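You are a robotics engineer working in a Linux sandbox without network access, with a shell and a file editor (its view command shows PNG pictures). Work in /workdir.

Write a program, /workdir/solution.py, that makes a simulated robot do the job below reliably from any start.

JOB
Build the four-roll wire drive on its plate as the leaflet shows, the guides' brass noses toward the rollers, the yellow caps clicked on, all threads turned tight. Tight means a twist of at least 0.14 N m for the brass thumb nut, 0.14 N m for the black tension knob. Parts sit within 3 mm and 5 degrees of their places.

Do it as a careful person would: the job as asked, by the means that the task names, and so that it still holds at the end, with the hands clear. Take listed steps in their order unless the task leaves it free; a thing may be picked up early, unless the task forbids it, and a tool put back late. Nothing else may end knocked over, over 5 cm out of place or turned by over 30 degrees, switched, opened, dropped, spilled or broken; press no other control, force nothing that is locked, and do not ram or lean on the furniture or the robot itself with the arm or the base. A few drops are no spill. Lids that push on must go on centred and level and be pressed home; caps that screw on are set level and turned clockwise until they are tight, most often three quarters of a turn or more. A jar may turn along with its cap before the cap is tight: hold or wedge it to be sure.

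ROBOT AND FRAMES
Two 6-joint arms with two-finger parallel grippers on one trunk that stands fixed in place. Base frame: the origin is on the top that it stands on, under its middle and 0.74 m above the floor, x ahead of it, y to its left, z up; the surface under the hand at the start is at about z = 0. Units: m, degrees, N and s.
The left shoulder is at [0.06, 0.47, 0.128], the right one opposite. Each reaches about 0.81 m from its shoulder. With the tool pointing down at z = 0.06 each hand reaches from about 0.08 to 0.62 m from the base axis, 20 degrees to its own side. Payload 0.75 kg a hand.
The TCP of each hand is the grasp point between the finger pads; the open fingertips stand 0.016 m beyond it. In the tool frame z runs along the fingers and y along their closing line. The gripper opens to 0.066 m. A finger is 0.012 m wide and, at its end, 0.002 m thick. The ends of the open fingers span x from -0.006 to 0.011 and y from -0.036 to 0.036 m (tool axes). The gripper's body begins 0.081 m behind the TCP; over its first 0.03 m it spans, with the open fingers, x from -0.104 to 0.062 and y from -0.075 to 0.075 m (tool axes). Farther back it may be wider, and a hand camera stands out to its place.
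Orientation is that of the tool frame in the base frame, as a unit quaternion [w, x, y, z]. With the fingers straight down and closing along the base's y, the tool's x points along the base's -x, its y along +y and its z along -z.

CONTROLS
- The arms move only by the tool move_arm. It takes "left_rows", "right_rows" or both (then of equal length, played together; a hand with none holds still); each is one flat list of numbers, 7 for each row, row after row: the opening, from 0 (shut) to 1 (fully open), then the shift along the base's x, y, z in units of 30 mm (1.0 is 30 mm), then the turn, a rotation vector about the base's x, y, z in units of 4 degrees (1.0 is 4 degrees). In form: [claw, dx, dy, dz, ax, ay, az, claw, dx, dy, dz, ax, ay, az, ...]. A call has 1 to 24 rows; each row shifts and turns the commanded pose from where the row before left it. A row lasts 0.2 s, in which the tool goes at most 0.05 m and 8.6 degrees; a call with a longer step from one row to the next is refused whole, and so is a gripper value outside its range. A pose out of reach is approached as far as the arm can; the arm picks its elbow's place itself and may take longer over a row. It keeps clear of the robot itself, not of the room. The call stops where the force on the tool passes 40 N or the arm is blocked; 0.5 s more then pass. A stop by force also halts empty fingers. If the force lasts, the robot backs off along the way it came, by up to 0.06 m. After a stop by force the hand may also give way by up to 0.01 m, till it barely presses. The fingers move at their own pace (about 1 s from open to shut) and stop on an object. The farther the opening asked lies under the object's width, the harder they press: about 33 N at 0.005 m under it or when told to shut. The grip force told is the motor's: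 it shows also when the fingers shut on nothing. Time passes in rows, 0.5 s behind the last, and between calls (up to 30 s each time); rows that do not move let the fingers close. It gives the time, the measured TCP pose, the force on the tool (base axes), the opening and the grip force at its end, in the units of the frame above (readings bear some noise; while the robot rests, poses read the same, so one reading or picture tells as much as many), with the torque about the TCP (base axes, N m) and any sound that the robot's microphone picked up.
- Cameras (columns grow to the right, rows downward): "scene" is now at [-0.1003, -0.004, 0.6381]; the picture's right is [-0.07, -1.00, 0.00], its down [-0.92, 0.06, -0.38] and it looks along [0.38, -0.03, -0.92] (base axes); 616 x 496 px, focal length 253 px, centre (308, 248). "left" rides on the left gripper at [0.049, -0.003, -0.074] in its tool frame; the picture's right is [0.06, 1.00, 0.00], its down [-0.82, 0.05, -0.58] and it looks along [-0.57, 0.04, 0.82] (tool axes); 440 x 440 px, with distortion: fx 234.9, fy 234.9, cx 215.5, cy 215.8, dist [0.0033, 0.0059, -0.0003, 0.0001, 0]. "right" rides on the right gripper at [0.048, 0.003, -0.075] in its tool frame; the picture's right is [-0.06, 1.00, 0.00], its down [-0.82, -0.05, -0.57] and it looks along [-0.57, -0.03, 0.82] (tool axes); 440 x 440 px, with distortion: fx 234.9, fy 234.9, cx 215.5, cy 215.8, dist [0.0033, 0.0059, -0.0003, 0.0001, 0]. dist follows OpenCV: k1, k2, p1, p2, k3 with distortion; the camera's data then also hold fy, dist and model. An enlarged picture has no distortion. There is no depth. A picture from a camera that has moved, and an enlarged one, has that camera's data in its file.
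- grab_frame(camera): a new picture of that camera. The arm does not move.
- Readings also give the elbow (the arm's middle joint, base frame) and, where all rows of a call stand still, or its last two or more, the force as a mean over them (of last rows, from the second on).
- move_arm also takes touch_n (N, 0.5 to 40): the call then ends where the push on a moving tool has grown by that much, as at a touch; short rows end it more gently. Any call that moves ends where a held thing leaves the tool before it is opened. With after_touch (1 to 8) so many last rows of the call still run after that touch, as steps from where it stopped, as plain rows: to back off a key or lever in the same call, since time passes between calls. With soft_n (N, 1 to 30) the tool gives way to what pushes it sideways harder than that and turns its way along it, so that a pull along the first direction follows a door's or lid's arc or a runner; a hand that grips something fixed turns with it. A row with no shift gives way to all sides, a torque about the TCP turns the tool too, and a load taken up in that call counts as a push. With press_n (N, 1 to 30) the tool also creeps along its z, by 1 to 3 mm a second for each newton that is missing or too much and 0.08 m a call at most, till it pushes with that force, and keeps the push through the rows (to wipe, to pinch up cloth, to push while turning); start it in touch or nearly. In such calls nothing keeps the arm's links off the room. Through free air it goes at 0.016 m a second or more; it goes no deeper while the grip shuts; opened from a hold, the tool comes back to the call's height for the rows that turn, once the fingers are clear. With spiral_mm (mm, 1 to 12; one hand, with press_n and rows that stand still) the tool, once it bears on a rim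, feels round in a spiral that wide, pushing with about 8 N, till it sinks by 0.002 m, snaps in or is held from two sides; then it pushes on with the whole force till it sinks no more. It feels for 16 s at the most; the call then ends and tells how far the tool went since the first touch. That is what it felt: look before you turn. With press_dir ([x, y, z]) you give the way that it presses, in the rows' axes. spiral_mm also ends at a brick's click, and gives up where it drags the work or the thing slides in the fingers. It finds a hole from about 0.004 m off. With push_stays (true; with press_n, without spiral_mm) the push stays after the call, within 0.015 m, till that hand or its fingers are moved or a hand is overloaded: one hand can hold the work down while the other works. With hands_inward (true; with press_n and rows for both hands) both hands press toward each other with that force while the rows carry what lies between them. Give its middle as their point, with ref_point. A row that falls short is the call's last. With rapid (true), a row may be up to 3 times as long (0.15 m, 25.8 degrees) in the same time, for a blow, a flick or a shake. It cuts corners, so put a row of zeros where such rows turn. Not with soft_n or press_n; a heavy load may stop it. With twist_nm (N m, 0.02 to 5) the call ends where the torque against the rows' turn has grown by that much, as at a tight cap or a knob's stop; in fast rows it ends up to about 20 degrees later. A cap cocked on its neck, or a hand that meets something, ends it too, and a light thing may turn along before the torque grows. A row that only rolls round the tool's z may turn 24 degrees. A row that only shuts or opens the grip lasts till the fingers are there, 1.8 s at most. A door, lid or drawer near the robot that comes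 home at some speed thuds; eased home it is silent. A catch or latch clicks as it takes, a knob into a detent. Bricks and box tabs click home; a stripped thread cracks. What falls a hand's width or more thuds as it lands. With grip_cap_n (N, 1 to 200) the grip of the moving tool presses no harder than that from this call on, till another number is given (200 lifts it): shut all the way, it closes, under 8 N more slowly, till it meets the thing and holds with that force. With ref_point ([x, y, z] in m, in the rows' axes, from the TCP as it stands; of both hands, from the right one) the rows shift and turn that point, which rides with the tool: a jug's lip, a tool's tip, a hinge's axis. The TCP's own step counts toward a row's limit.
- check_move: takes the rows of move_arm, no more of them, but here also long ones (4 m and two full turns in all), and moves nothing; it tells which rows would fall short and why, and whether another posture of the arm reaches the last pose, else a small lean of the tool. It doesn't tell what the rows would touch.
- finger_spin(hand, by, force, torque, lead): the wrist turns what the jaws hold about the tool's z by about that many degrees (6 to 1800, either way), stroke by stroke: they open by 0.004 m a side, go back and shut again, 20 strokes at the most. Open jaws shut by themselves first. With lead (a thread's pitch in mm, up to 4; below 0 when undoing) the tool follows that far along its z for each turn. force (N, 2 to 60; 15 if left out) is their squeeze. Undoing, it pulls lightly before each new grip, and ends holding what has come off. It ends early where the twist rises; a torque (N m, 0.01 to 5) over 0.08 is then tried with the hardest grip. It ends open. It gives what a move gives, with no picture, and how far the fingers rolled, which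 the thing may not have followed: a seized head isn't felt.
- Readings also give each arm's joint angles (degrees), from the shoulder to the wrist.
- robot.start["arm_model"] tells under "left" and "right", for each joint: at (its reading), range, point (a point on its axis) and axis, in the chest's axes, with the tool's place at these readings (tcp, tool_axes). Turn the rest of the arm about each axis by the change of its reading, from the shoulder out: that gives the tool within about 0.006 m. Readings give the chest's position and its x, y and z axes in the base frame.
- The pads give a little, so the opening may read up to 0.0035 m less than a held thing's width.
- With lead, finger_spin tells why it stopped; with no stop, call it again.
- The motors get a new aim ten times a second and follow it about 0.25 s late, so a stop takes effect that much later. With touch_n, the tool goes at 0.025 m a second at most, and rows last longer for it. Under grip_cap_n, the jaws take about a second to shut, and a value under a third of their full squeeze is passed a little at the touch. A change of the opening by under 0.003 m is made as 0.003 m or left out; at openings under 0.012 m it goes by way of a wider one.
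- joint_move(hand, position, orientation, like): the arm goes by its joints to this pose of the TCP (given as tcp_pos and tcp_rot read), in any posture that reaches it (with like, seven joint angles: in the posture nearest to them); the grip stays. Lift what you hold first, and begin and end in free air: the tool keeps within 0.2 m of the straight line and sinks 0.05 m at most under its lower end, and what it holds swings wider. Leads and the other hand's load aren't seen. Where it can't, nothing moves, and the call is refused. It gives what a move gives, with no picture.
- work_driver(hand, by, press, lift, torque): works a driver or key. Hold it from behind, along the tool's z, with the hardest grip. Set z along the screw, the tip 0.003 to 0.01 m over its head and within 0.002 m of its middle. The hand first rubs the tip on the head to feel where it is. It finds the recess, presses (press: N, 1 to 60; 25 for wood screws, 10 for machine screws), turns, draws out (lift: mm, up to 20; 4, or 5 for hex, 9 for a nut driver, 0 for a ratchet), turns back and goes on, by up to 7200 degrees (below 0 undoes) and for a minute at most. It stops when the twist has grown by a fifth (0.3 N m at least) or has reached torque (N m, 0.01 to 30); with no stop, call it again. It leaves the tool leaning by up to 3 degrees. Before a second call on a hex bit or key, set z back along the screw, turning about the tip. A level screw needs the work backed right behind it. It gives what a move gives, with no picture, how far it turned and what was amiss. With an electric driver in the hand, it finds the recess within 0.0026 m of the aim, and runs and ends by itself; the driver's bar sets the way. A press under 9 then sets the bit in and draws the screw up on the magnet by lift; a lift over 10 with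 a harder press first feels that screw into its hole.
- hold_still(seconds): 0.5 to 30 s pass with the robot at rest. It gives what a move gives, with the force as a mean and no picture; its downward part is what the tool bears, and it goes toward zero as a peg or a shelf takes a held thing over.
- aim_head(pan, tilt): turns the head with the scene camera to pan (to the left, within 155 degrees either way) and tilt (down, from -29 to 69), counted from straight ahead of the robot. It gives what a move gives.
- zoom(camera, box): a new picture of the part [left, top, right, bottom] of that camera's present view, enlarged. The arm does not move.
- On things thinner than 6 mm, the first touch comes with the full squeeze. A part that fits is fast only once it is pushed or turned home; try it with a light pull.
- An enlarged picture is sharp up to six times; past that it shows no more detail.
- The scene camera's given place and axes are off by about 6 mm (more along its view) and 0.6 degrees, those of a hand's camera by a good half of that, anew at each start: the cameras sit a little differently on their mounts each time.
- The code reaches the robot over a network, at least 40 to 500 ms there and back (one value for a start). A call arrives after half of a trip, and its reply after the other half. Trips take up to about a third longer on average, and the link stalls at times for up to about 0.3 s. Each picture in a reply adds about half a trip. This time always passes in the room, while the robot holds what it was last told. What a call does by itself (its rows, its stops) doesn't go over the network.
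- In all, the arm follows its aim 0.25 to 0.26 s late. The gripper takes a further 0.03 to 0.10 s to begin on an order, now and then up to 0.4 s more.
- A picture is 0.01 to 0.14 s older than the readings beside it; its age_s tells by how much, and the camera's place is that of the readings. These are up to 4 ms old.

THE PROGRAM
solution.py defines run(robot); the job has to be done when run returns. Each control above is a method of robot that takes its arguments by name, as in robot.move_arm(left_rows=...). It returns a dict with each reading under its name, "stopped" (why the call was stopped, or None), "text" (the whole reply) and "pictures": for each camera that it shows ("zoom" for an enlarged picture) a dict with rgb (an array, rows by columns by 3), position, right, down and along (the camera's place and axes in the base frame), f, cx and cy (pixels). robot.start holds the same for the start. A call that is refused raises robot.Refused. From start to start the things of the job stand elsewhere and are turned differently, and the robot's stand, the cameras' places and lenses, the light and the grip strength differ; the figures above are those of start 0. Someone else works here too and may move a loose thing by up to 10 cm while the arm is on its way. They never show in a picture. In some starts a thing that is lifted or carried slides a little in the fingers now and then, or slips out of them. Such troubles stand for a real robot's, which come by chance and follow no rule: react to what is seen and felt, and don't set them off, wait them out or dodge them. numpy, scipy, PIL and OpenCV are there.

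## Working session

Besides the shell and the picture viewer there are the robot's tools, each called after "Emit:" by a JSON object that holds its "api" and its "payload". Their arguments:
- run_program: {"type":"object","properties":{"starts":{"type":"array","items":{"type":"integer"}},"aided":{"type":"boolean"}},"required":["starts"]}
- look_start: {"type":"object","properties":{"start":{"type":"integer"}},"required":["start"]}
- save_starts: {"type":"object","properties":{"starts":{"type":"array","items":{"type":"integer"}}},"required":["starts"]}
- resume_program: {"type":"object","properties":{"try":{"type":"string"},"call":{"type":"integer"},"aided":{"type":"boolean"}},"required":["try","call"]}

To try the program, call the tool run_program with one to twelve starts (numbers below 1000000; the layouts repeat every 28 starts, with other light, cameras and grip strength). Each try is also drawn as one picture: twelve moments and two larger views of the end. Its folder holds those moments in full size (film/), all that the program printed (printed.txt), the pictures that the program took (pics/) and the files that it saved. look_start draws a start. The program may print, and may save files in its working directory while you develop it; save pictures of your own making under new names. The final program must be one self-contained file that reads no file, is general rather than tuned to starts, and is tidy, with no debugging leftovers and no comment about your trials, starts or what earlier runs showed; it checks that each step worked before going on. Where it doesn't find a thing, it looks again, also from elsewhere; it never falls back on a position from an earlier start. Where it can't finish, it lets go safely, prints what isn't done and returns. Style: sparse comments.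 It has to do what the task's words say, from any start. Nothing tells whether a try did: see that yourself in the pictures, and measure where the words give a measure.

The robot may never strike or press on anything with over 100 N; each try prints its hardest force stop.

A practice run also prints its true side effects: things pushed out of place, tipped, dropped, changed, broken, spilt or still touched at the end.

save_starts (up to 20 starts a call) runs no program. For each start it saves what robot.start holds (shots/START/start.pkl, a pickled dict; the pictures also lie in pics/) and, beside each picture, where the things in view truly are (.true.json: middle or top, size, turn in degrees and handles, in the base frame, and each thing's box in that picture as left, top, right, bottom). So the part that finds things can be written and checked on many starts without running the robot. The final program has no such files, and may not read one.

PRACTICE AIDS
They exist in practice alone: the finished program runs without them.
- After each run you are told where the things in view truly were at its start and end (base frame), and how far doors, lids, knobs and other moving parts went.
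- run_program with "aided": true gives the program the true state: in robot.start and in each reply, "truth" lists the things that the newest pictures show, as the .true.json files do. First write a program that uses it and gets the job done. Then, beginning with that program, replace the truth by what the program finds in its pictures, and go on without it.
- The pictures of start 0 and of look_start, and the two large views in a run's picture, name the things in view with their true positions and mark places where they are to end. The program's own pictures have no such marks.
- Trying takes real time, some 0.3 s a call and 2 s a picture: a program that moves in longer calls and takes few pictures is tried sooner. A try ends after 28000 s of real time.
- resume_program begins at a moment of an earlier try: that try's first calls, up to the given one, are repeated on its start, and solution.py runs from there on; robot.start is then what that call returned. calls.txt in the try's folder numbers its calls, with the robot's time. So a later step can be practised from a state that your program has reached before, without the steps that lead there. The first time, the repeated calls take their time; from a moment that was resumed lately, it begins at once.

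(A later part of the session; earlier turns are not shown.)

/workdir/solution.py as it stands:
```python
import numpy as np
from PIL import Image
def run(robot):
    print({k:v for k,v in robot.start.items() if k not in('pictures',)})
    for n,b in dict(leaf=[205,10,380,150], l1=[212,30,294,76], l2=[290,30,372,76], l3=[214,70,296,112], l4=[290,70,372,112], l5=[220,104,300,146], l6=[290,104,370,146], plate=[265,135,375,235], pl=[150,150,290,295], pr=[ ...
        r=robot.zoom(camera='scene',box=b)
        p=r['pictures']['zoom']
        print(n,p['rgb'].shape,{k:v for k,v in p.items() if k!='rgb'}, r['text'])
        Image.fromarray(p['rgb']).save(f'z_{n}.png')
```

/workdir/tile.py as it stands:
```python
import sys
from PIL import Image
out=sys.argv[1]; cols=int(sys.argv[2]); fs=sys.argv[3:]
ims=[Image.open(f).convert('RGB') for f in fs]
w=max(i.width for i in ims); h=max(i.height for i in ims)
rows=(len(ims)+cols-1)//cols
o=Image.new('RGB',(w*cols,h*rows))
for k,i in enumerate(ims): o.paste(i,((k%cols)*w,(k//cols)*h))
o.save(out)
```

View /workdir/v/a.png

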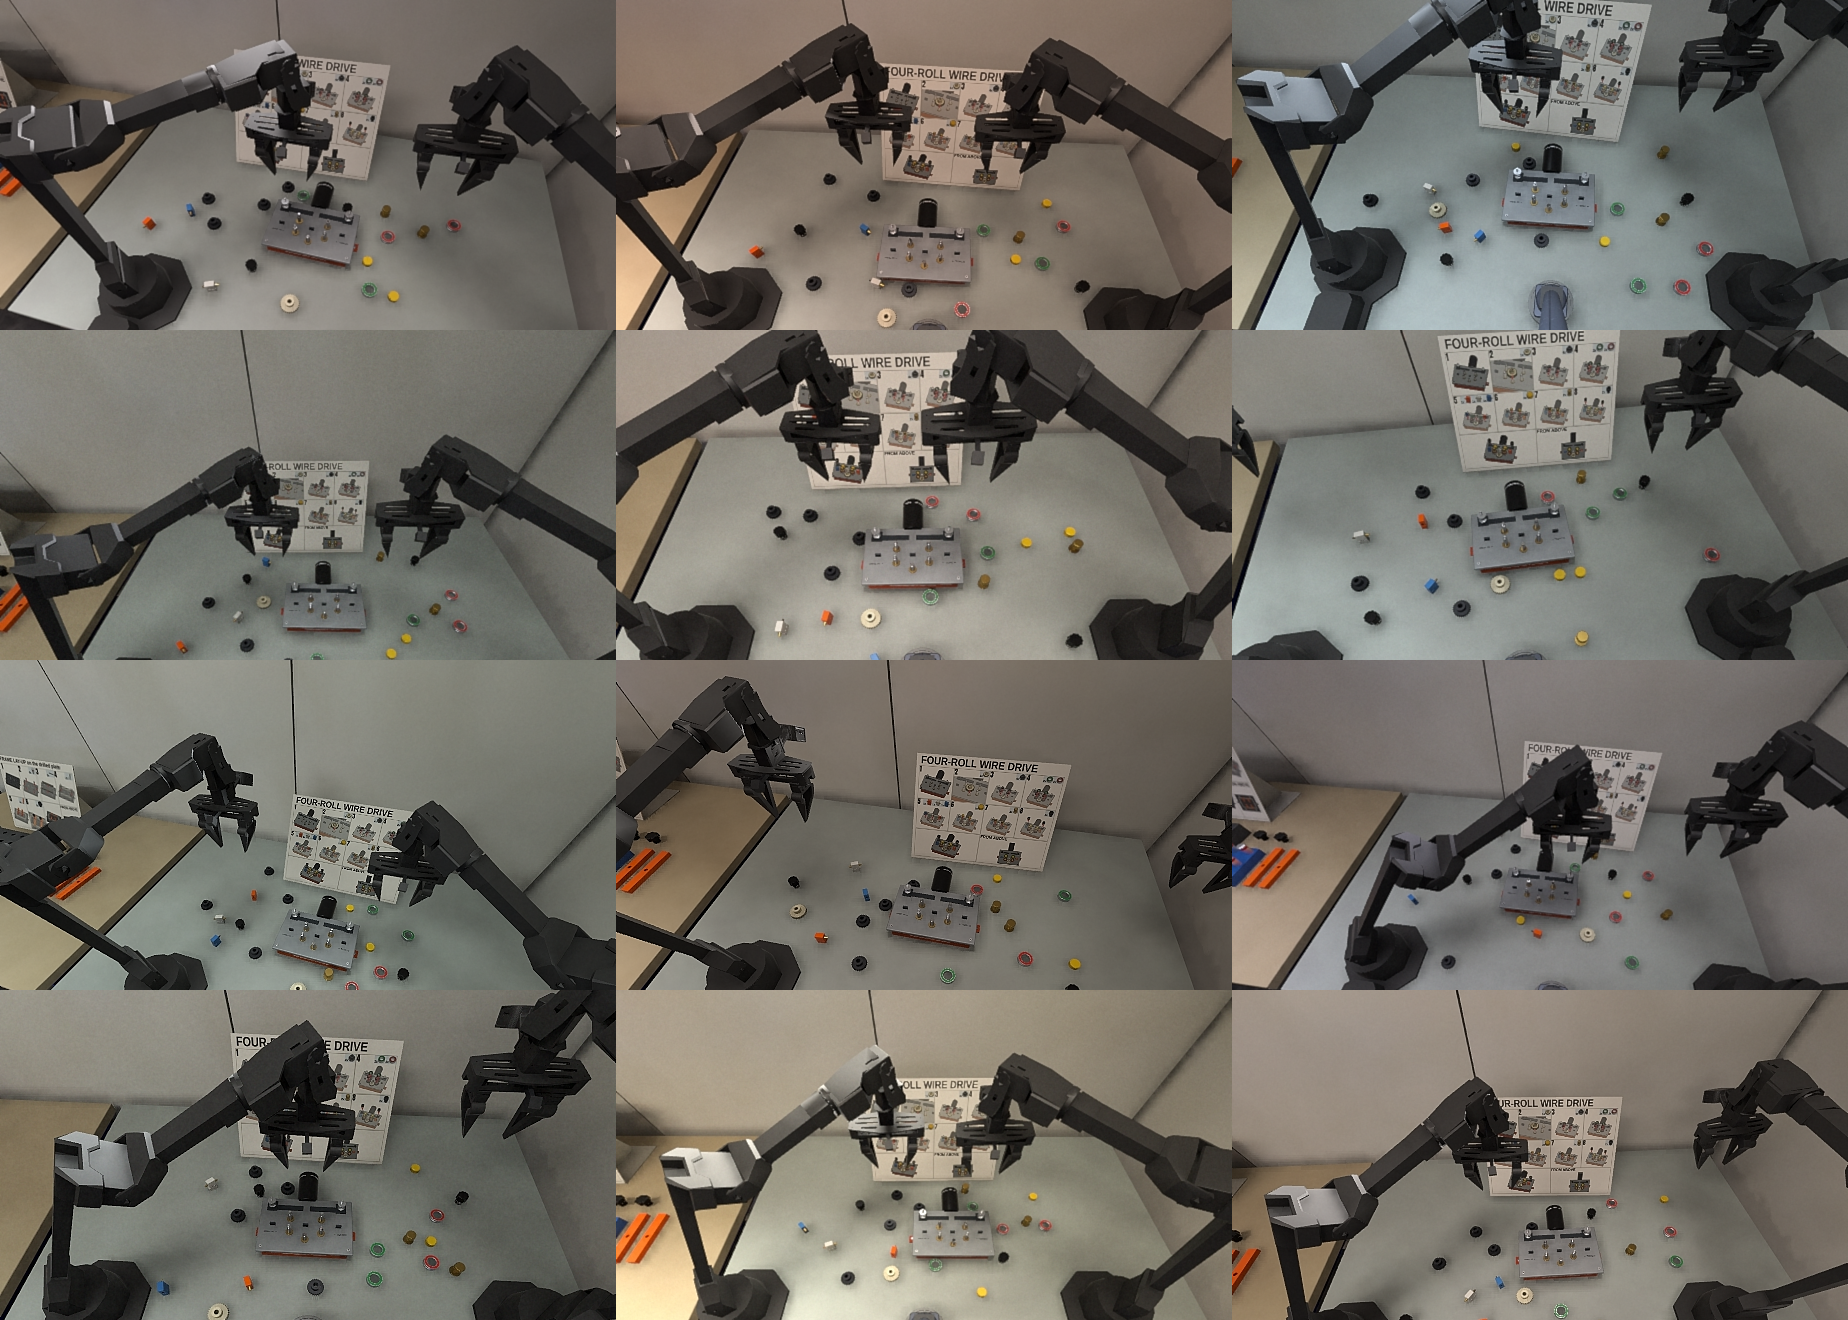

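```bash
cd /workdir && mkdir -p exp && cat > exp/base.py <<'EOF'
import numpy as np, pickle, time, cv2
from scipy.spatial.transform import Rotation as Rot
LOG=[]
def q2R(q): return Rot.from_quat([q[1],q[2],q[3],q[0]]).as_matrix()
DOWN=np.array([[-1.,0,0],[0,1,0],[0,0,-1]])
def Rz(a): return Rot.from_euler('z',a,degrees=True).as_matrix()
class Rob:
    def __init__(s,robot):
        s.r=robot; s.last=robot.start
        s.cmd={h:[np.array(s.last[h+'_tcp_pos']),q2R(s.last[h+'_tcp_rot'])] for h in('left','right')}
        s.claw={'left':1,'right':1}
        LOG.append(('start',{},robot.start))
    def call(s,name,**k):
        t=time.time()
        r=getattr(s.r,name)(**k)
        r['wall']=time.time()-t
        if 'left_tcp_pos' in r: s.last=r
        LOG.append((name,k,r)); return r
    def pose(s,h): return np.array(s.last[h+'_tcp_pos']),q2R(s.last[h+'_tcp_rot'])
    def go(s,h,p,R=None,claw=None,step=0.04,still=0,**k):
        p0,R0=s.cmd[h]; R=R0 if R is None else R
        if claw is not None: s.claw[h]=claw
        d=np.array(p)-p0; w=np.degrees(Rot.from_matrix(R@R0.T).as_rotvec())
        n=int(max(1,np.ceil(np.linalg.norm(d)/step),np.ceil(np.linalg.norm(w)/8)))
        row=[s.claw[h],*(d/n/0.03),*(w/n/4)]
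        rows=[row]*n+[[s.claw[h],0,0,0,0,0,0]]*still
        for i in range(0,len(rows),24):
            r=s.call('move_arm',**{h+'_rows':[float(x) for q in rows[i:i+24] for x in q]},**k)
        s.cmd[h]=[np.array(p,float),R]
        r['cmd']=(h,np.array(p,float),R)
        s.show(h,r)
        return r
    def show(s,h,r):
        p,R=s.pose(h); pc,Rc=s.cmd[h]
        print(len(LOG)-1,h,'t',r.get('clock'),'cmd',np.round(pc*1e3,1),'err',np.round((p-pc)*1e3,1),np.round(np.degrees(Rot.from_matrix(R@Rc.T).as_rotvec()),2),'F',r[h+'_ft_force'],'M',r[h+'_moment'],'w',r[h+'_width'],r[h+'_grip_force'],r['stopped'],list(r.get('pictures',{})),'%.1fs'%r['wall'])
    def save(s):
        pickle.dump(LOG,open('log.pkl','wb'))
EOF
cat > exp/e1.py <<'EOF'
def run(robot):
    b=Rob(robot)
    try:
        r=b.go('right',[0.3,-0.42,0.25],DOWN); print(r['text']); print(r.keys())
        b.go('left',[0.33,0.2,0.24],DOWN)
        b.go('left',[0.33,-0.06,0.2],DOWN)
        r=b.call('grab_frame',camera='left'); print(r['text'],r.keys(),r['wall'])
        p=np.array([0.33,-0.06,0.2])
        b.go('left',p); b.go('left',p)
        for ax in range(3):
            for d in [1,1,1,1,1,1,-1,-1,-1,-1,-1,-1,-1,-1,1,1]:
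                p=p.copy(); p[ax]+=d*0.001
                b.go('left',p)
        for yaw in (0,-45,-90,45):
            for z in (0.2,0.13):
                b.go('left',[0.32,-0.06,z],Rz(yaw)@DOWN)
                b.call('grab_frame',camera='left')
                b.call('zoom',camera='left',box=[110,30,330,250])
        b.call('zoom',camera='scene',box=[240,100,400,230])
    finally: b.save()
EOF
cat exp/base.py exp/e1.py > solution.py
```

```text
(no output)
```

Emit:
{"api": "run_program", "payload": {"starts": [0], "aided": true}}

```text
start 0: the program ran to its end; ended at 68 s after 79 calls; force stops 0; side effects: none; picture: runs/003_start0/film.png
truly, at the start (base frame, m): cream drive gear middle [0.284, 0.35, 0.011], turned 120.0 degrees; black hub gear middle [0.349, 0.236, 0.011], turned 141.0 degrees; red feed roller middle [0.457, -0.173, 0.006], turned 170.0 degrees; black hub gear middle [0.165, -0.004, 0.011], turned -100.0 degrees; red feed roller middle [0.306, -0.36, 0.006], turned 38.0 degrees; black hub gear middle [0.391, 0.063, 0.011], turned -35.0 degrees; green pressure roller middle [0.286, -0.496, 0.006], turned -139.0 degrees; black hub gear middle [0.112, 0.064, 0.011], turned -41.0 degrees; green pressure roller middle [0.462, -0.355, 0.006], turned -104.0 degrees; blue inlet guide middle [0.34, 0.159, 0.016], turned 124.0 degrees; white middle guide middle [0.426, 0.211, 0.016], turned -50.0 degrees; orange outlet guide middle [0.225, 0.078, 0.016], turned -172.0 degrees; brass thumb nut middle [0.401, -0.277, 0.015], turned -102.0 degrees; brass thumb nut middle [0.217, -0.182, 0.015], turned 89.0 degrees; yellow axle cap middle [0.207, -0.37, 0.007], turned 125.0 degrees; yellow axle cap middle [0.372,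 -0.34, 0.007], turned 112.0 degrees
truly, at the end (base frame, m): cream drive gear middle [0.284, 0.35, 0.011], turned 120.0 degrees; black hub gear middle [0.349, 0.236, 0.011], turned 141.0 degrees; red feed roller middle [0.457, -0.173, 0.006], turned 170.0 degrees; black hub gear middle [0.165, -0.004, 0.011], turned -100.0 degrees; red feed roller middle [0.306, -0.36, 0.006], turned 38.0 degrees; black hub gear middle [0.391, 0.063, 0.011], turned -35.0 degrees; green pressure roller middle [0.286, -0.496, 0.006], turned -139.0 degrees; black hub gear middle [0.112, 0.064, 0.011], turned -41.0 degrees; green pressure roller middle [0.462, -0.355, 0.006], turned -104.0 degrees; blue inlet guide middle [0.34, 0.159, 0.016], turned 124.0 degrees; white middle guide middle [0.426, 0.211, 0.016], turned -50.0 degrees; orange outlet guide middle [0.225, 0.078, 0.016], turned -172.0 degrees; brass thumb nut middle [0.401, -0.277, 0.015], turned -102.0 degrees; brass thumb nut middle [0.217, -0.182, 0.015], turned 89.0 degrees; yellow axle cap middle [0.207, -0.37, 0.007], turned 125.0 degrees; yellow axle cap middle [0.372, -0.34, 0.007], turned 112.0 degrees
 F [-2.2, 2.9, 0.1] M [-0.07, -0.01, -0.03] w 0.066 0.1 None [] 0.7s
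46 left t 43.1 cmd [330. -60. 204.] err [ 0.8 69.1  2.9] [ 1.15 -0.34  0.  ] F [1.1, -1.7, 1.2] M [0.03, 0.07, -0.05] w 0.066 0.0 None [] 0.6s
47 left t 43.9 cmd [330. -60. 203.] err [ 0.9 68.8 -4.3] [ 1.72 -0.11 -0.11] F [3.7, -6.9, 0.6] M [0.04, 0.02, -0.04] w 0.066 0.0 None [] 1.2s
48 left t 44.8 cmd [330. -60. 202.] err [ 1.  68.9 -4.9] [ 1.95  0.11 -0.11] F [3.8, -6.9, 2.5] M [0.0, 0.04, -0.02] w 0.066 0.1 None [] 0.7s
49 left t 45.7 cmd [330. -60. 201.] err [ 1.1 68.4 -5.9] [ 1.95  0.11 -0.11] F [5.0, -7.8, 1.3] M [0.03, 0.06, -0.06] w 0.066 0.0 None [] 0.5s
50 left t 46.6 cmd [330. -60. 200.] err [ 1.1 68.5 -5.1] [ 1.95  0.11 -0.11] F [4.4, -7.3, 2.2] M [0.05, 0.05, -0.06] w 0.066 0.0 None [] 0.6s
51 left t 47.4 cmd [330. -60. 199.] err [ 1.4 68.3 -4.9] [ 1.95  0.   -0.11] F [4.6, -7.3, 1.8] M [0.03, 0.03, -0.01] w 0.066 0.2 None [] 0.6s
52 left t 48.3 cmd [330. -60. 198.] err [ 0.6 68.9 -4.7] [ 1.95  0.   -0.11] F [5.7, -8.8, 3.2] M [0.06, 0.05, -0.05] w 0.066 0.0 None [] 0.7s
53 left t 49.2 cmd [330. -60. 199.] err [ 0.6 69.  -5.7] [ 1.95  0.11 -0.11] F [4.7, -7.8, 2.2] M [0.03, 0.03, -0.05] w 0.066 0.1 None [] 1.2s
54 left t 50.1 cmd [330. -60. 200.] err [ 0.2 70.3 -1.6] [ 1.72 -0.11 -0.11] F [-1.2, 2.1, -1.5] M [-0.06, -0.03, -0.1] w 0.066 0.0 None [] 0.7s
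55 left t 51.0 cmd [320. -60. 200.] err [ 2.2 69.  -5. ] [ 1.95  0.   -0.23] F [5.1, -9.3, 2.9] M [0.04, 0.04, -0.05] w 0.066 0.0 None [] 0.8s
58 left t 52.6 cmd [320. -60. 130.] err [ 1.6 71.6 -3.1] [ 1.95  0.   -0.11] F [4.7, -7.1, 1.3] M [-0.05, 0.01, -0.04] w 0.066 0.0 None [] 0.9s
61 left t 55.0 cmd [320. -60. 200.] err [-1.6 70.9  5.8] [ 0.47 -0.07  0.48] F [-4.3, 7.9, -2.6] M [-0.04, -0.03, 0.05] w 0.066 0.0 None [] 1.5s
64 left t 56.6 cmd [320. -60. 130.] err [-1.1 70.8 -4.5] [1.41 0.41 0.44] F [4.1, -7.5, 0.7] M [-0.04, 0.0, 0.01] w 0.066 0.1 None [] 1.2s
67 left t 59.0 cmd [320. -60. 200.] err [-2.3 69.7  6.5] [0.16 0.81 0.4 ] F [-3.8, 6.3, -3.2] M [0.03, -0.04, 0.05] w 0.066 0.1 None [] 1.4s
70 left t 60.5 cmd [320. -60. 130.] err [-1.6 69.1 -3.7] [1.05 1.38 0.32] F [5.9, -6.9, -0.3] M [-0.03, -0.01, 0.08] w 0.066 0.1 None [] 0.9s
73 left t 65.2 cmd [320. -60. 200.] err [ 1.  70.5  6.2] [ 1.94 -0.19 -0.44] F [-3.9, 7.9, -2.7] M [-0.07, 0.03, -0.11] w 0.066 0.0 None [] 2.9s
76 left t 66.8 cmd [320. -60. 130.] err [ 1.4 70.7 -6.1] [ 2.85  0.31 -0.29] F [4.3, -7.9, 0.2] M [-0.05, 0.01, -0.08] w 0.066 0.0 None [] 1.2s
```

```bash
cd /workdir && head -c 9000 runs/003_start0/printed.txt; head -5 runs/003_start0/calls.txt | cut -c1-200
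```

```text
1 right t 1.6 cmd [ 300. -420.  250.] err [1.6 1.5 2.3] [ 0.46  0.23 -0.11] F [2.8, 0.9, 1.6] M [-0.03, -0.08, -0.02] w 0.066 0.1 None [] 1.4s
clock: 1.6
left_tcp_pos: [0.3956, 0.4686, 0.2366]
left_tcp_rot: [-0.01, 0.0, 1.0, 0.001]
left_ft_force: [-0.8, -0.7, -0.2]
left_moment: [0.03, -0.05, -0.03]
left_width: 0.066
left_grip_force: 0.1
left_joint angles: [0.3, -3.8, 0.0, 92.9, -0.1, 92.1, 0.3]
left_elbow: [0.099, 0.4698, 0.431]
right_tcp_pos: [0.3016, -0.4185, 0.2523]
right_tcp_rot: [-0.002, 0.001, 1.0, 0.004]
right_ft_force: [2.8, 0.9, 1.6]
right_moment: [-0.03, -0.08, -0.02]
right_width: 0.066
right_grip_force: 0.1
right_joint angles: [11.6, -21.0, 0.0, 106.7, 0.6, 94.4, 11.7]
right_elbow: [0.0089, -0.48, 0.429]
right joints allow a turn about the tool's z of: [160.0, -180.0]
chest position: [0.0001, 0.0001, 0.1279]
chest axes: [[1.0, 0.0, 0.0], [0.0, 1.0, 0.0], [0.0, 0.0, 1.0]]
head pan, tilt: [-3.8, 67.5]
dict_keys(['stopped', 'text', 'clock', 'left_tcp_pos', 'left_tcp_rot', 'left_ft_force', 'left_moment', 'left_width', 'left_grip_force', 'left_joint angles', 'left_elbow', 'right_tcp_pos', 'right_tcp_rot', 'right_ft_force', 'right_moment', 'right_width', 'right_grip_force', 'right_joint angles', 'right_elbow', "right joints allow a turn about the tool's z of", 'chest position', 'chest axes', 'head pan, tilt', 'truth', 'pictures', 'wall', 'cmd'])
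2 left t 3.7 cmd [330. 200. 240.] err [ 0.2  3.2 -1.4] [ 0.92  0.11 -0.34] F [-3.0, 2.1, -2.4] M [-0.01, -0.04, -0.06] w 0.066 0.0 None [] 1.7s
3 left t 5.7 cmd [330. -60. 200.] err [ 0.9 69.3  6.9] [ 1.15 -0.11 -0.23] F [-0.7, 3.6, 0.2] M [-0.05, -0.01, -0.08] w 0.066 0.1 None [] 1.4s
taken dict_keys(['stopped', 'text', 'taken', 'truth', 'pictures', 'wall']) 1.3964500427246094
5 left t 6.8 cmd [330. -60. 200.] err [ 1.  69.1  7.8] [ 1.03 -0.23 -0.23] F [-1.8, 1.9, -0.9] M [-0.05, 0.0, -0.09] w 0.066 0.1 None [] 0.7s
6 left t 7.7 cmd [330. -60. 200.] err [ 1.  69.   7.8] [ 1.03 -0.23 -0.11] F [-0.7, 2.3, 0.0] M [-0.07, 0.01, -0.11] w 0.066 0.2 None [] 0.6s
7 left t 8.6 cmd [331. -60. 200.] err [ 0.  69.   7.8] [ 1.03 -0.23 -0.11] F [-0.5, 2.6, -0.1] M [-0.06, -0.02, -0.05] w 0.066 0.1 None [] 0.7s
8 left t 9.4 cmd [332. -60. 200.] err [-0.4 68.   5.5] [ 1.03 -0.23 -0.23] F [0.2, -1.4, 1.1] M [0.02, 0.07, -0.03] w 0.066 0.1 None [] 0.7s
9 left t 10.3 cmd [333. -60. 200.] err [-1.3 67.8  4.2] [ 1.03 -0.23 -0.11] F [0.2, 0.3, 0.8] M [-0.05, 0.03, -0.04] w 0.066 0.0 None [] 0.6s
10 left t 11.2 cmd [334. -60. 200.] err [-2.2 67.8  4.2] [ 1.03 -0.23 -0.11] F [-0.3, -0.9, -0.4] M [0.07, 0.03, -0.01] w 0.066 0.1 None [] 0.6s
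11 left t 12.1 cmd [335. -60. 200.] err [-3.2 67.8  4.1] [ 1.03 -0.23 -0.11] F [-0.5, -0.6, 0.9] M [0.03, 0.03, 0.0] w 0.066 0.0 None [] 1.2s
12 left t 12.9 cmd [336. -60. 200.] err [-2.9 67.1  1. ] [ 1.15 -0.11 -0.11] F [-0.6, -1.0, 0.2] M [0.06, 0.0, -0.02] w 0.066 0.0 None [] 0.7s
13 left t 13.8 cmd [335. -60. 200.] err [-1.6 67.7 -0.7] [1.49 0.11 0.  ] F [1.1, -0.4, -0.1] M [0.06, 0.01, -0.01] w 0.066 0.0 None [] 0.7s
14 left t 14.7 cmd [334. -60. 200.] err [-0.6 67.8 -0.7] [1.49 0.11 0.  ] F [-0.4, -0.5, -1.0] M [-0.06, 0.0, 0.0] w 0.066 0.0 None [] 0.6s
15 left t 15.6 cmd [333. -60. 200.] err [-0.5 68.9  1.1] [1.72 0.23 0.  ] F [0.5, 1.2, -0.9] M [-0.06, -0.04, -0.03] w 0.066 0.1 None [] 0.7s
16 left t 16.4 cmd [332. -60. 200.] err [ 0.9 67.9 -2.7] [1.6  0.11 0.  ] F [2.5, -4.8, -0.1] M [0.03, 0.05, -0.06] w 0.066 0.0 None [] 0.6s
17 left t 17.3 cmd [331. -60. 200.] err [ 2.1 68.8 -5.7] [1.83 0.11 0.  ] F [4.5, -7.2, 2.1] M [0.02, 0.07, -0.03] w 0.066 0.2 None [] 1.2s
18 left t 18.2 cmd [330. -60. 200.] err [ 2.4 69.5 -5.5] [1.95 0.11 0.  ] F [4.5, -8.6, 1.9] M [0.0, 0.05, -0.05] w 0.066 0.0 None [] 0.6s
19 left t 19.1 cmd [329. -60. 200.] err [ 2.4 69.5 -5.5] [ 1.95  0.11 -0.11] F [5.1, -7.5, 2.3] M [0.03, 0.05, -0.04] w 0.066 0.1 None [] 0.7s
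20 left t 19.9 cmd [328. -60. 200.] err [ 3.3 69.6 -5.4] [ 1.95  0.11 -0.11] F [1.5, -2.2, -0.1] M [-0.07, -0.02, -0.03] w 0.066 0.3 None [] 0.7s
21 left t 20.8 cmd [329. -60. 200.] err [ 2.2 69.6 -5.2] [ 1.95  0.11 -0.11] F [1.3, -2.3, -0.5] M [-0.03, 0.0, -0.07] w 0.066 0.1 None [] 0.7s
22 left t 21.7 cmd [330. -60. 200.] err [ 0.4 70.6  4.8] [ 1.15 -0.34 -0.11] F [-3.5, 5.5, -2.1] M [-0.07, -0.01, -0.04] w 0.066 0.1 None [] 0.7s
23 left t 22.6 cmd [330. -59. 200.] err [ 0.9 68.9 -0.8] [ 1.49 -0.11 -0.11] F [4.3, -6.0, 2.4] M [0.01, 0.06, -0.06] w 0.066 0.0 None [] 1.3s
24 left t 23.4 cmd [330. -58. 200.] err [ 1.  67.8 -1.2] [ 1.6  -0.11 -0.11] F [3.4, -6.1, 1.8] M [0.04, 0.03, -0.01] w 0.066 0.0 None [] 0.7s
25 left t 24.3 cmd [330. -57. 200.] err [ 0.9 67.2 -5.1] [ 1.95  0.11 -0.11] F [4.5, -8.2, 2.2] M [0.05, 0.03, -0.04] w 0.066 0.0 None [] 0.7s
26 left t 25.2 cmd [330. -56. 200.] err [ 0.1 67.5 -4.6] [ 1.95  0.11 -0.11] F [4.3, -8.3, 2.3] M [0.01, 0.07, 0.02] w 0.066 0.1 None [] 0.7s
27 left t 26.1 cmd [330. -55. 200.] err [-0.2 67.  -4.3] [ 1.95  0.11 -0.11] F [4.7, -8.7, 2.4] M [0.03, 0.02, 0.0] w 0.066 0.0 None [] 0.7s
28 left t 26.9 cmd [330. -54. 200.] err [-1.3 67.4 -5.1] [ 1.95  0.11 -0.11] F [3.8, -8.7, 3.4] M [0.04, 0.02, 0.01] w 0.066 0.1 None [] 0.6s
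29 left t 27.8 cmd [330. -55. 200.] err [-1.3 69.2  0.2] [ 1.6  -0.11 -0.11] F [-2.3, 4.2, -2.8] M [-0.05, 0.01, -0.04] w 0.066 0.1 None [] 1.2s
30 left t 28.7 cmd [330. -56. 200.] err [-1.1 70.2  2.7] [ 1.26 -0.34 -0.11] F [-2.9, 5.0, -3.2] M [-0.06, -0.01, 0.0] w 0.066 0.0 None [] 0.6s
31 left t 29.6 cmd [330. -57. 200.] err [-0.7 70.4  6.4] [ 1.03 -0.46 -0.11] F [-3.4, 6.1, -3.3] M [0.0, 0.03, -0.02] w 0.066 0.1 None [] 0.7s
32 left t 30.4 cmd [330. -58. 200.] err [-0.4 70.6  6.2] [ 1.03 -0.46 -0.11] F [-4.3, 7.1, -3.5] M [-0.04, 0.01, 0.0] w 0.066 0.0 None [] 0.7s
33 left t 31.5 cmd [330. -59. 200.] err [ 0.  70.7  5.9] [ 1.03 -0.57 -0.11] F [-4.2, 7.1, -2.6] M [-0.02, 0.0, -0.02] w 0.066 0.0 None [] 0.9s
34 left t 32.4 cmd [330. -60. 200.] err [ 0.9 70.5  5.6] [ 1.03 -0.46  0.  ] F [-3.4, 6.6, -3.2] M [-0.06, 0.0, -0.05] w 0.066 0.1 None [] 0.7s
35 left t 33.3 cmd [330. -61. 200.] err [ 0.8 71.4  6.2] [ 1.03 -0.46  0.  ] F [-2.9, 6.1, -2.3] M [-0.04, 0.0, -0.06] w 0.066 0.1 None [] 1.4s
36 left t 34.2 cmd [330. -62. 200.] err [ 1.  71.6  6.5] [ 1.03 -0.46  0.  ] F [-2.8, 5.0, -2.1] M [-0.03, 0.0, -0.06] w 0.066 0.1 None [] 0.7s
37 left t 35.1 cmd [330. -61. 200.] err [ 1.5 69.9  6.6] [ 0.92 -0.57  0.  ] F [1.3, -0.2, 0.2] M [0.03, 0.01, -0.06] w 0.066 0.0 None [] 0.7s
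38 left t 36.0 cmd [330. -60. 200.] err [ 1.8 68.2 -5.2] [1.95 0.11 0.  ] F [3.6, -5.9, 1.1] M [0.02, 0.03, -0.04] w 0.066 0.1 None [] 0.7s
39 left t 36.8 cmd [330. -60. 201.] err [ 1.3 69.5 -4.2] [2.06 0.11 0.  ] F [-0.3, 1.0, -1.8] M [-0.06, -0.02, -0.04] w 0.066 0.0 None [] 0.7s
40 left t 37.8 cmd [330. -60. 202.] err [ 1.3 69.3 -4.9] [1.95 0.11 0.  ] F [1.6, -2.0, -0.6] M [0.03, 0.07, -0.08] w 0.066 0.0 None [] 0.7s
41 left t 38.7 cmd [330. -60. 203.] err [ 0.7 70.1  3.2] [ 1.15 -0.34  0.  ] F [1.0, -1.7, 0.6] M [0.04, 0.04, -0.03] w 0.066 0.0 None [] 1.2s
42 left t 39.6 cmd [330. -60. 204.] err [ 0.3 70.7  2.9] [ 1.15 -0.34  0.  ] F [-1.6, 3.7, -2.0] M [-0.09, -0.04, -0.06] w 0.066 0.2 None [] 0.7s
43 left t 40.4 cmd [330. -60. 205.] err [ 0.1 70.8  6.1] [ 0.92 -0.46  0.  ] F [-1.3, 4.0, -2.3] M [-0.08, -0.01, -0.03] w 0.066 0.1 None [] 0.8s
44 left t 41.3 cmd [330. -60. 206.] err [ 0.  70.8  5.6] [ 1.03 -0.34  0.  ] F [-1.4, 3.4, -1.0] M [-0.06, -0.03, -0.05] w 0.066 0.1 None [] 0.8s
45 left t 42.2 cmd [330. -60. 205.] err [ 0.  70.7  6.4] [ 1.03 -0.34  0.  ] F [-2.2, 2.9, 0.1] M [-0.07, -0.01, -0.03] w 0.066 0.1 None [] 0.7s
46 left t 43.1 cmd [330. -60. 204.] err [ 0.8 69.1  2.9] [ 1.15 -0.34  0.  ] F [1.1, -1.7, 1.2] M [0.03, 0.07, -0.05] w 0.066 0.0 None [] 0.6s
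47 left t 43.9 cmd [330. -60. 203.] err [ 0.9 68.8 -4.3] [ 1.72 -0.11 -0.11] F [3.7, -6.9, 0.6] M [0.04, 0.02, -0.04] w 0.066 0.0 None [] 1.2s
48 left t 44.8 cmd [330. -60. 202.] err [ 1.  68.9 -4.9] [ 1.95  0.11 -0.11] F [3.8, -6.9, 2.5] M [0.0, 0.04, -0.02] w 0.066 0.1 None [] 0.7s
49 left t 45.7 cmd [330. -60. 201.] err [ 1.1 68.4 -5.9] [ 1.95  0.11 -0.11] F [5.0, -7.8, 1.3] M [0.03, 0.06, -0.06] w 0.066 0.0 None [] 0.5s
50 left t 46.6 cmd [330. -60. 200.] err [ 1.1 68.5 -5.1] [ 1.95  0.11 -0.11] F [4.4, -7.3, 2.2] M [0.05, 0.05, -0.06] w 0.066 0.0 None [] 0.6s
51 left t 47.4 cmd [330. -60. 199.] err [ 1.4 68.3 -4.9] [ 1.95  0.   -0.11] F [4.6, -7.3, 1.8] M [0.03, 0.03, -0.01] w 0.066 0.2 None [] 0.6s
52 left t 48.3 cmd [330. -60. 198.] err [ 0.6 68.9 -4.7] [ 1.95  0.   -0.11] F [5.7, -8.8, 3.2] M [0.06, 0.05, -0.05] w 0.066 0.0 None [] 0.7s
53 left t 49.2 cmd [330. -60. 199.] err [ 0.6 69.  -5.7] [ 1.95  0.11 -0.11] F [4.7, -7.8, 2.2] M [0.03, 0.03, -0.05] w 0.066 0.1 None [] 1.2s
54 left t 50.1 cmd [330. -60. 200.] err [ 0.2 70.3 -1.6] [ 1.72 -0.11 -0.11] F [-1.2, 2.1, -1.5] M [-0.06, -0.03, -0.1] w 0.066 0.0 None [] 0.7s
55 left t 51.0 cmd [320. -60. 200.] err [ 2.2 69.  -5. ] [ 1.95  0.   -0.23] F [5.1, -9.3, 2.9] M1 1.6 s move_arm
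2 3.7 s move_arm
3 5.7 s move_arm
4 5.8 s grab_frame
5 6.8 s move_arm
```

```bash
cd /workdir && ls runs/003_start0/pics/*.png | tr '\n' ' '; cd runs/003_start0/pics; python3 ../../../tile.py ../../../v/a.png 4 056_left.png 059_left.png 060_zoom.png 062_left.png 065_left.png 068_left.png 071_left.png 077_left.png; cat 060_zoom.json
```

```text
runs/003_start0/pics/000_left.png runs/003_start0/pics/000_right.png runs/003_start0/pics/000_scene.png runs/003_start0/pics/005_left.png runs/003_start0/pics/065_left.png runs/003_start0/pics/066_zoom.png runs/003_start0/pics/068_left.png runs/003_start0/pics/069_zoom.png runs/003_start0/pics/072_left.png runs/003_start0/pics/073_zoom.png runs/003_start0/pics/075_left.png runs/003_start0/pics/076_zoom.png runs/003_start0/pics/078_left.png runs/003_start0/pics/079_zoom.png runs/003_start0/pics/082_left.png runs/003_start0/pics/083_zoom.png runs/003_start0/pics/085_left.png runs/003_start0/pics/086_zoom.png runs/003_start0/pics/089_left.png runs/003_start0/pics/090_zoom.png runs/003_start0/pics/091_zoom.png Traceback (most recent call last):
  File "/workdir/runs/003_start0/pics/../../../tile.py", line 4, in <module>
    ims=[Image.open(f).convert('RGB') for f in fs]
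         ~~~~~~~~~~^^^
    fp = builtins.open(filename, "rb")
FileNotFoundError: [Errno 2] No such file or directory: '056_left.png'
cat: 060_zoom.json: No such file or directory
```

View /workdir/v/a.png

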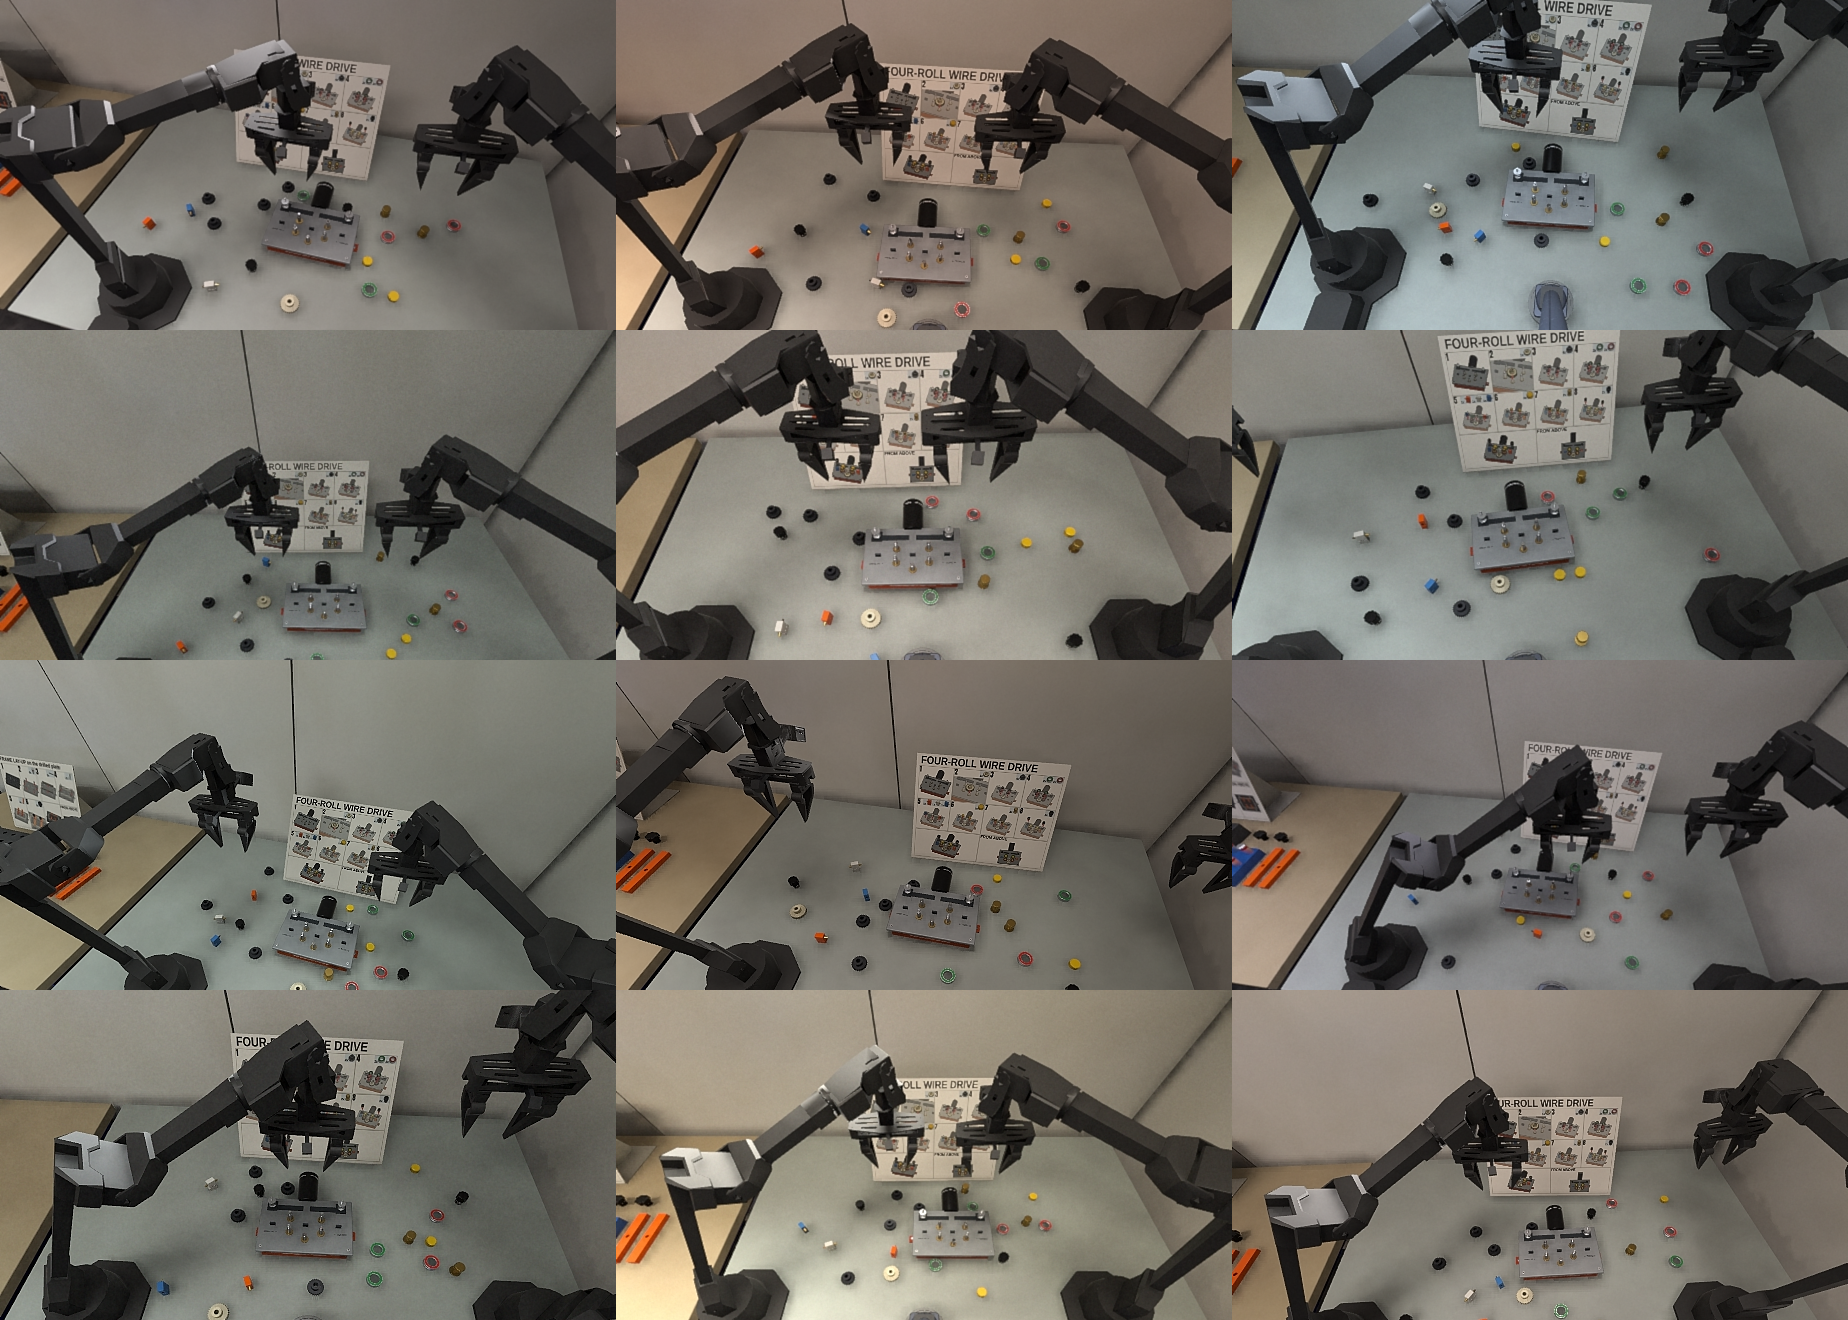

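```bash
cd /workdir/runs/003_start0/pics; python3 ../../../tile.py ../../../v/c.png 3 065_left.png 068_left.png 069_zoom.png 075_left.png 082_left.png 091_zoom.png; cat 069_zoom.json
```

```text
{"position": [0.2712, 0.0067, 0.2005], "right": [-0.0563, 0.9978, 0.0342], "down": [0.8168, 0.0264, 0.5763], "along": [0.5741, 0.0604, -0.8166], "f": 470.3, "cx": 210.9, "cy": 370.8, "age_s": 0.044}
```

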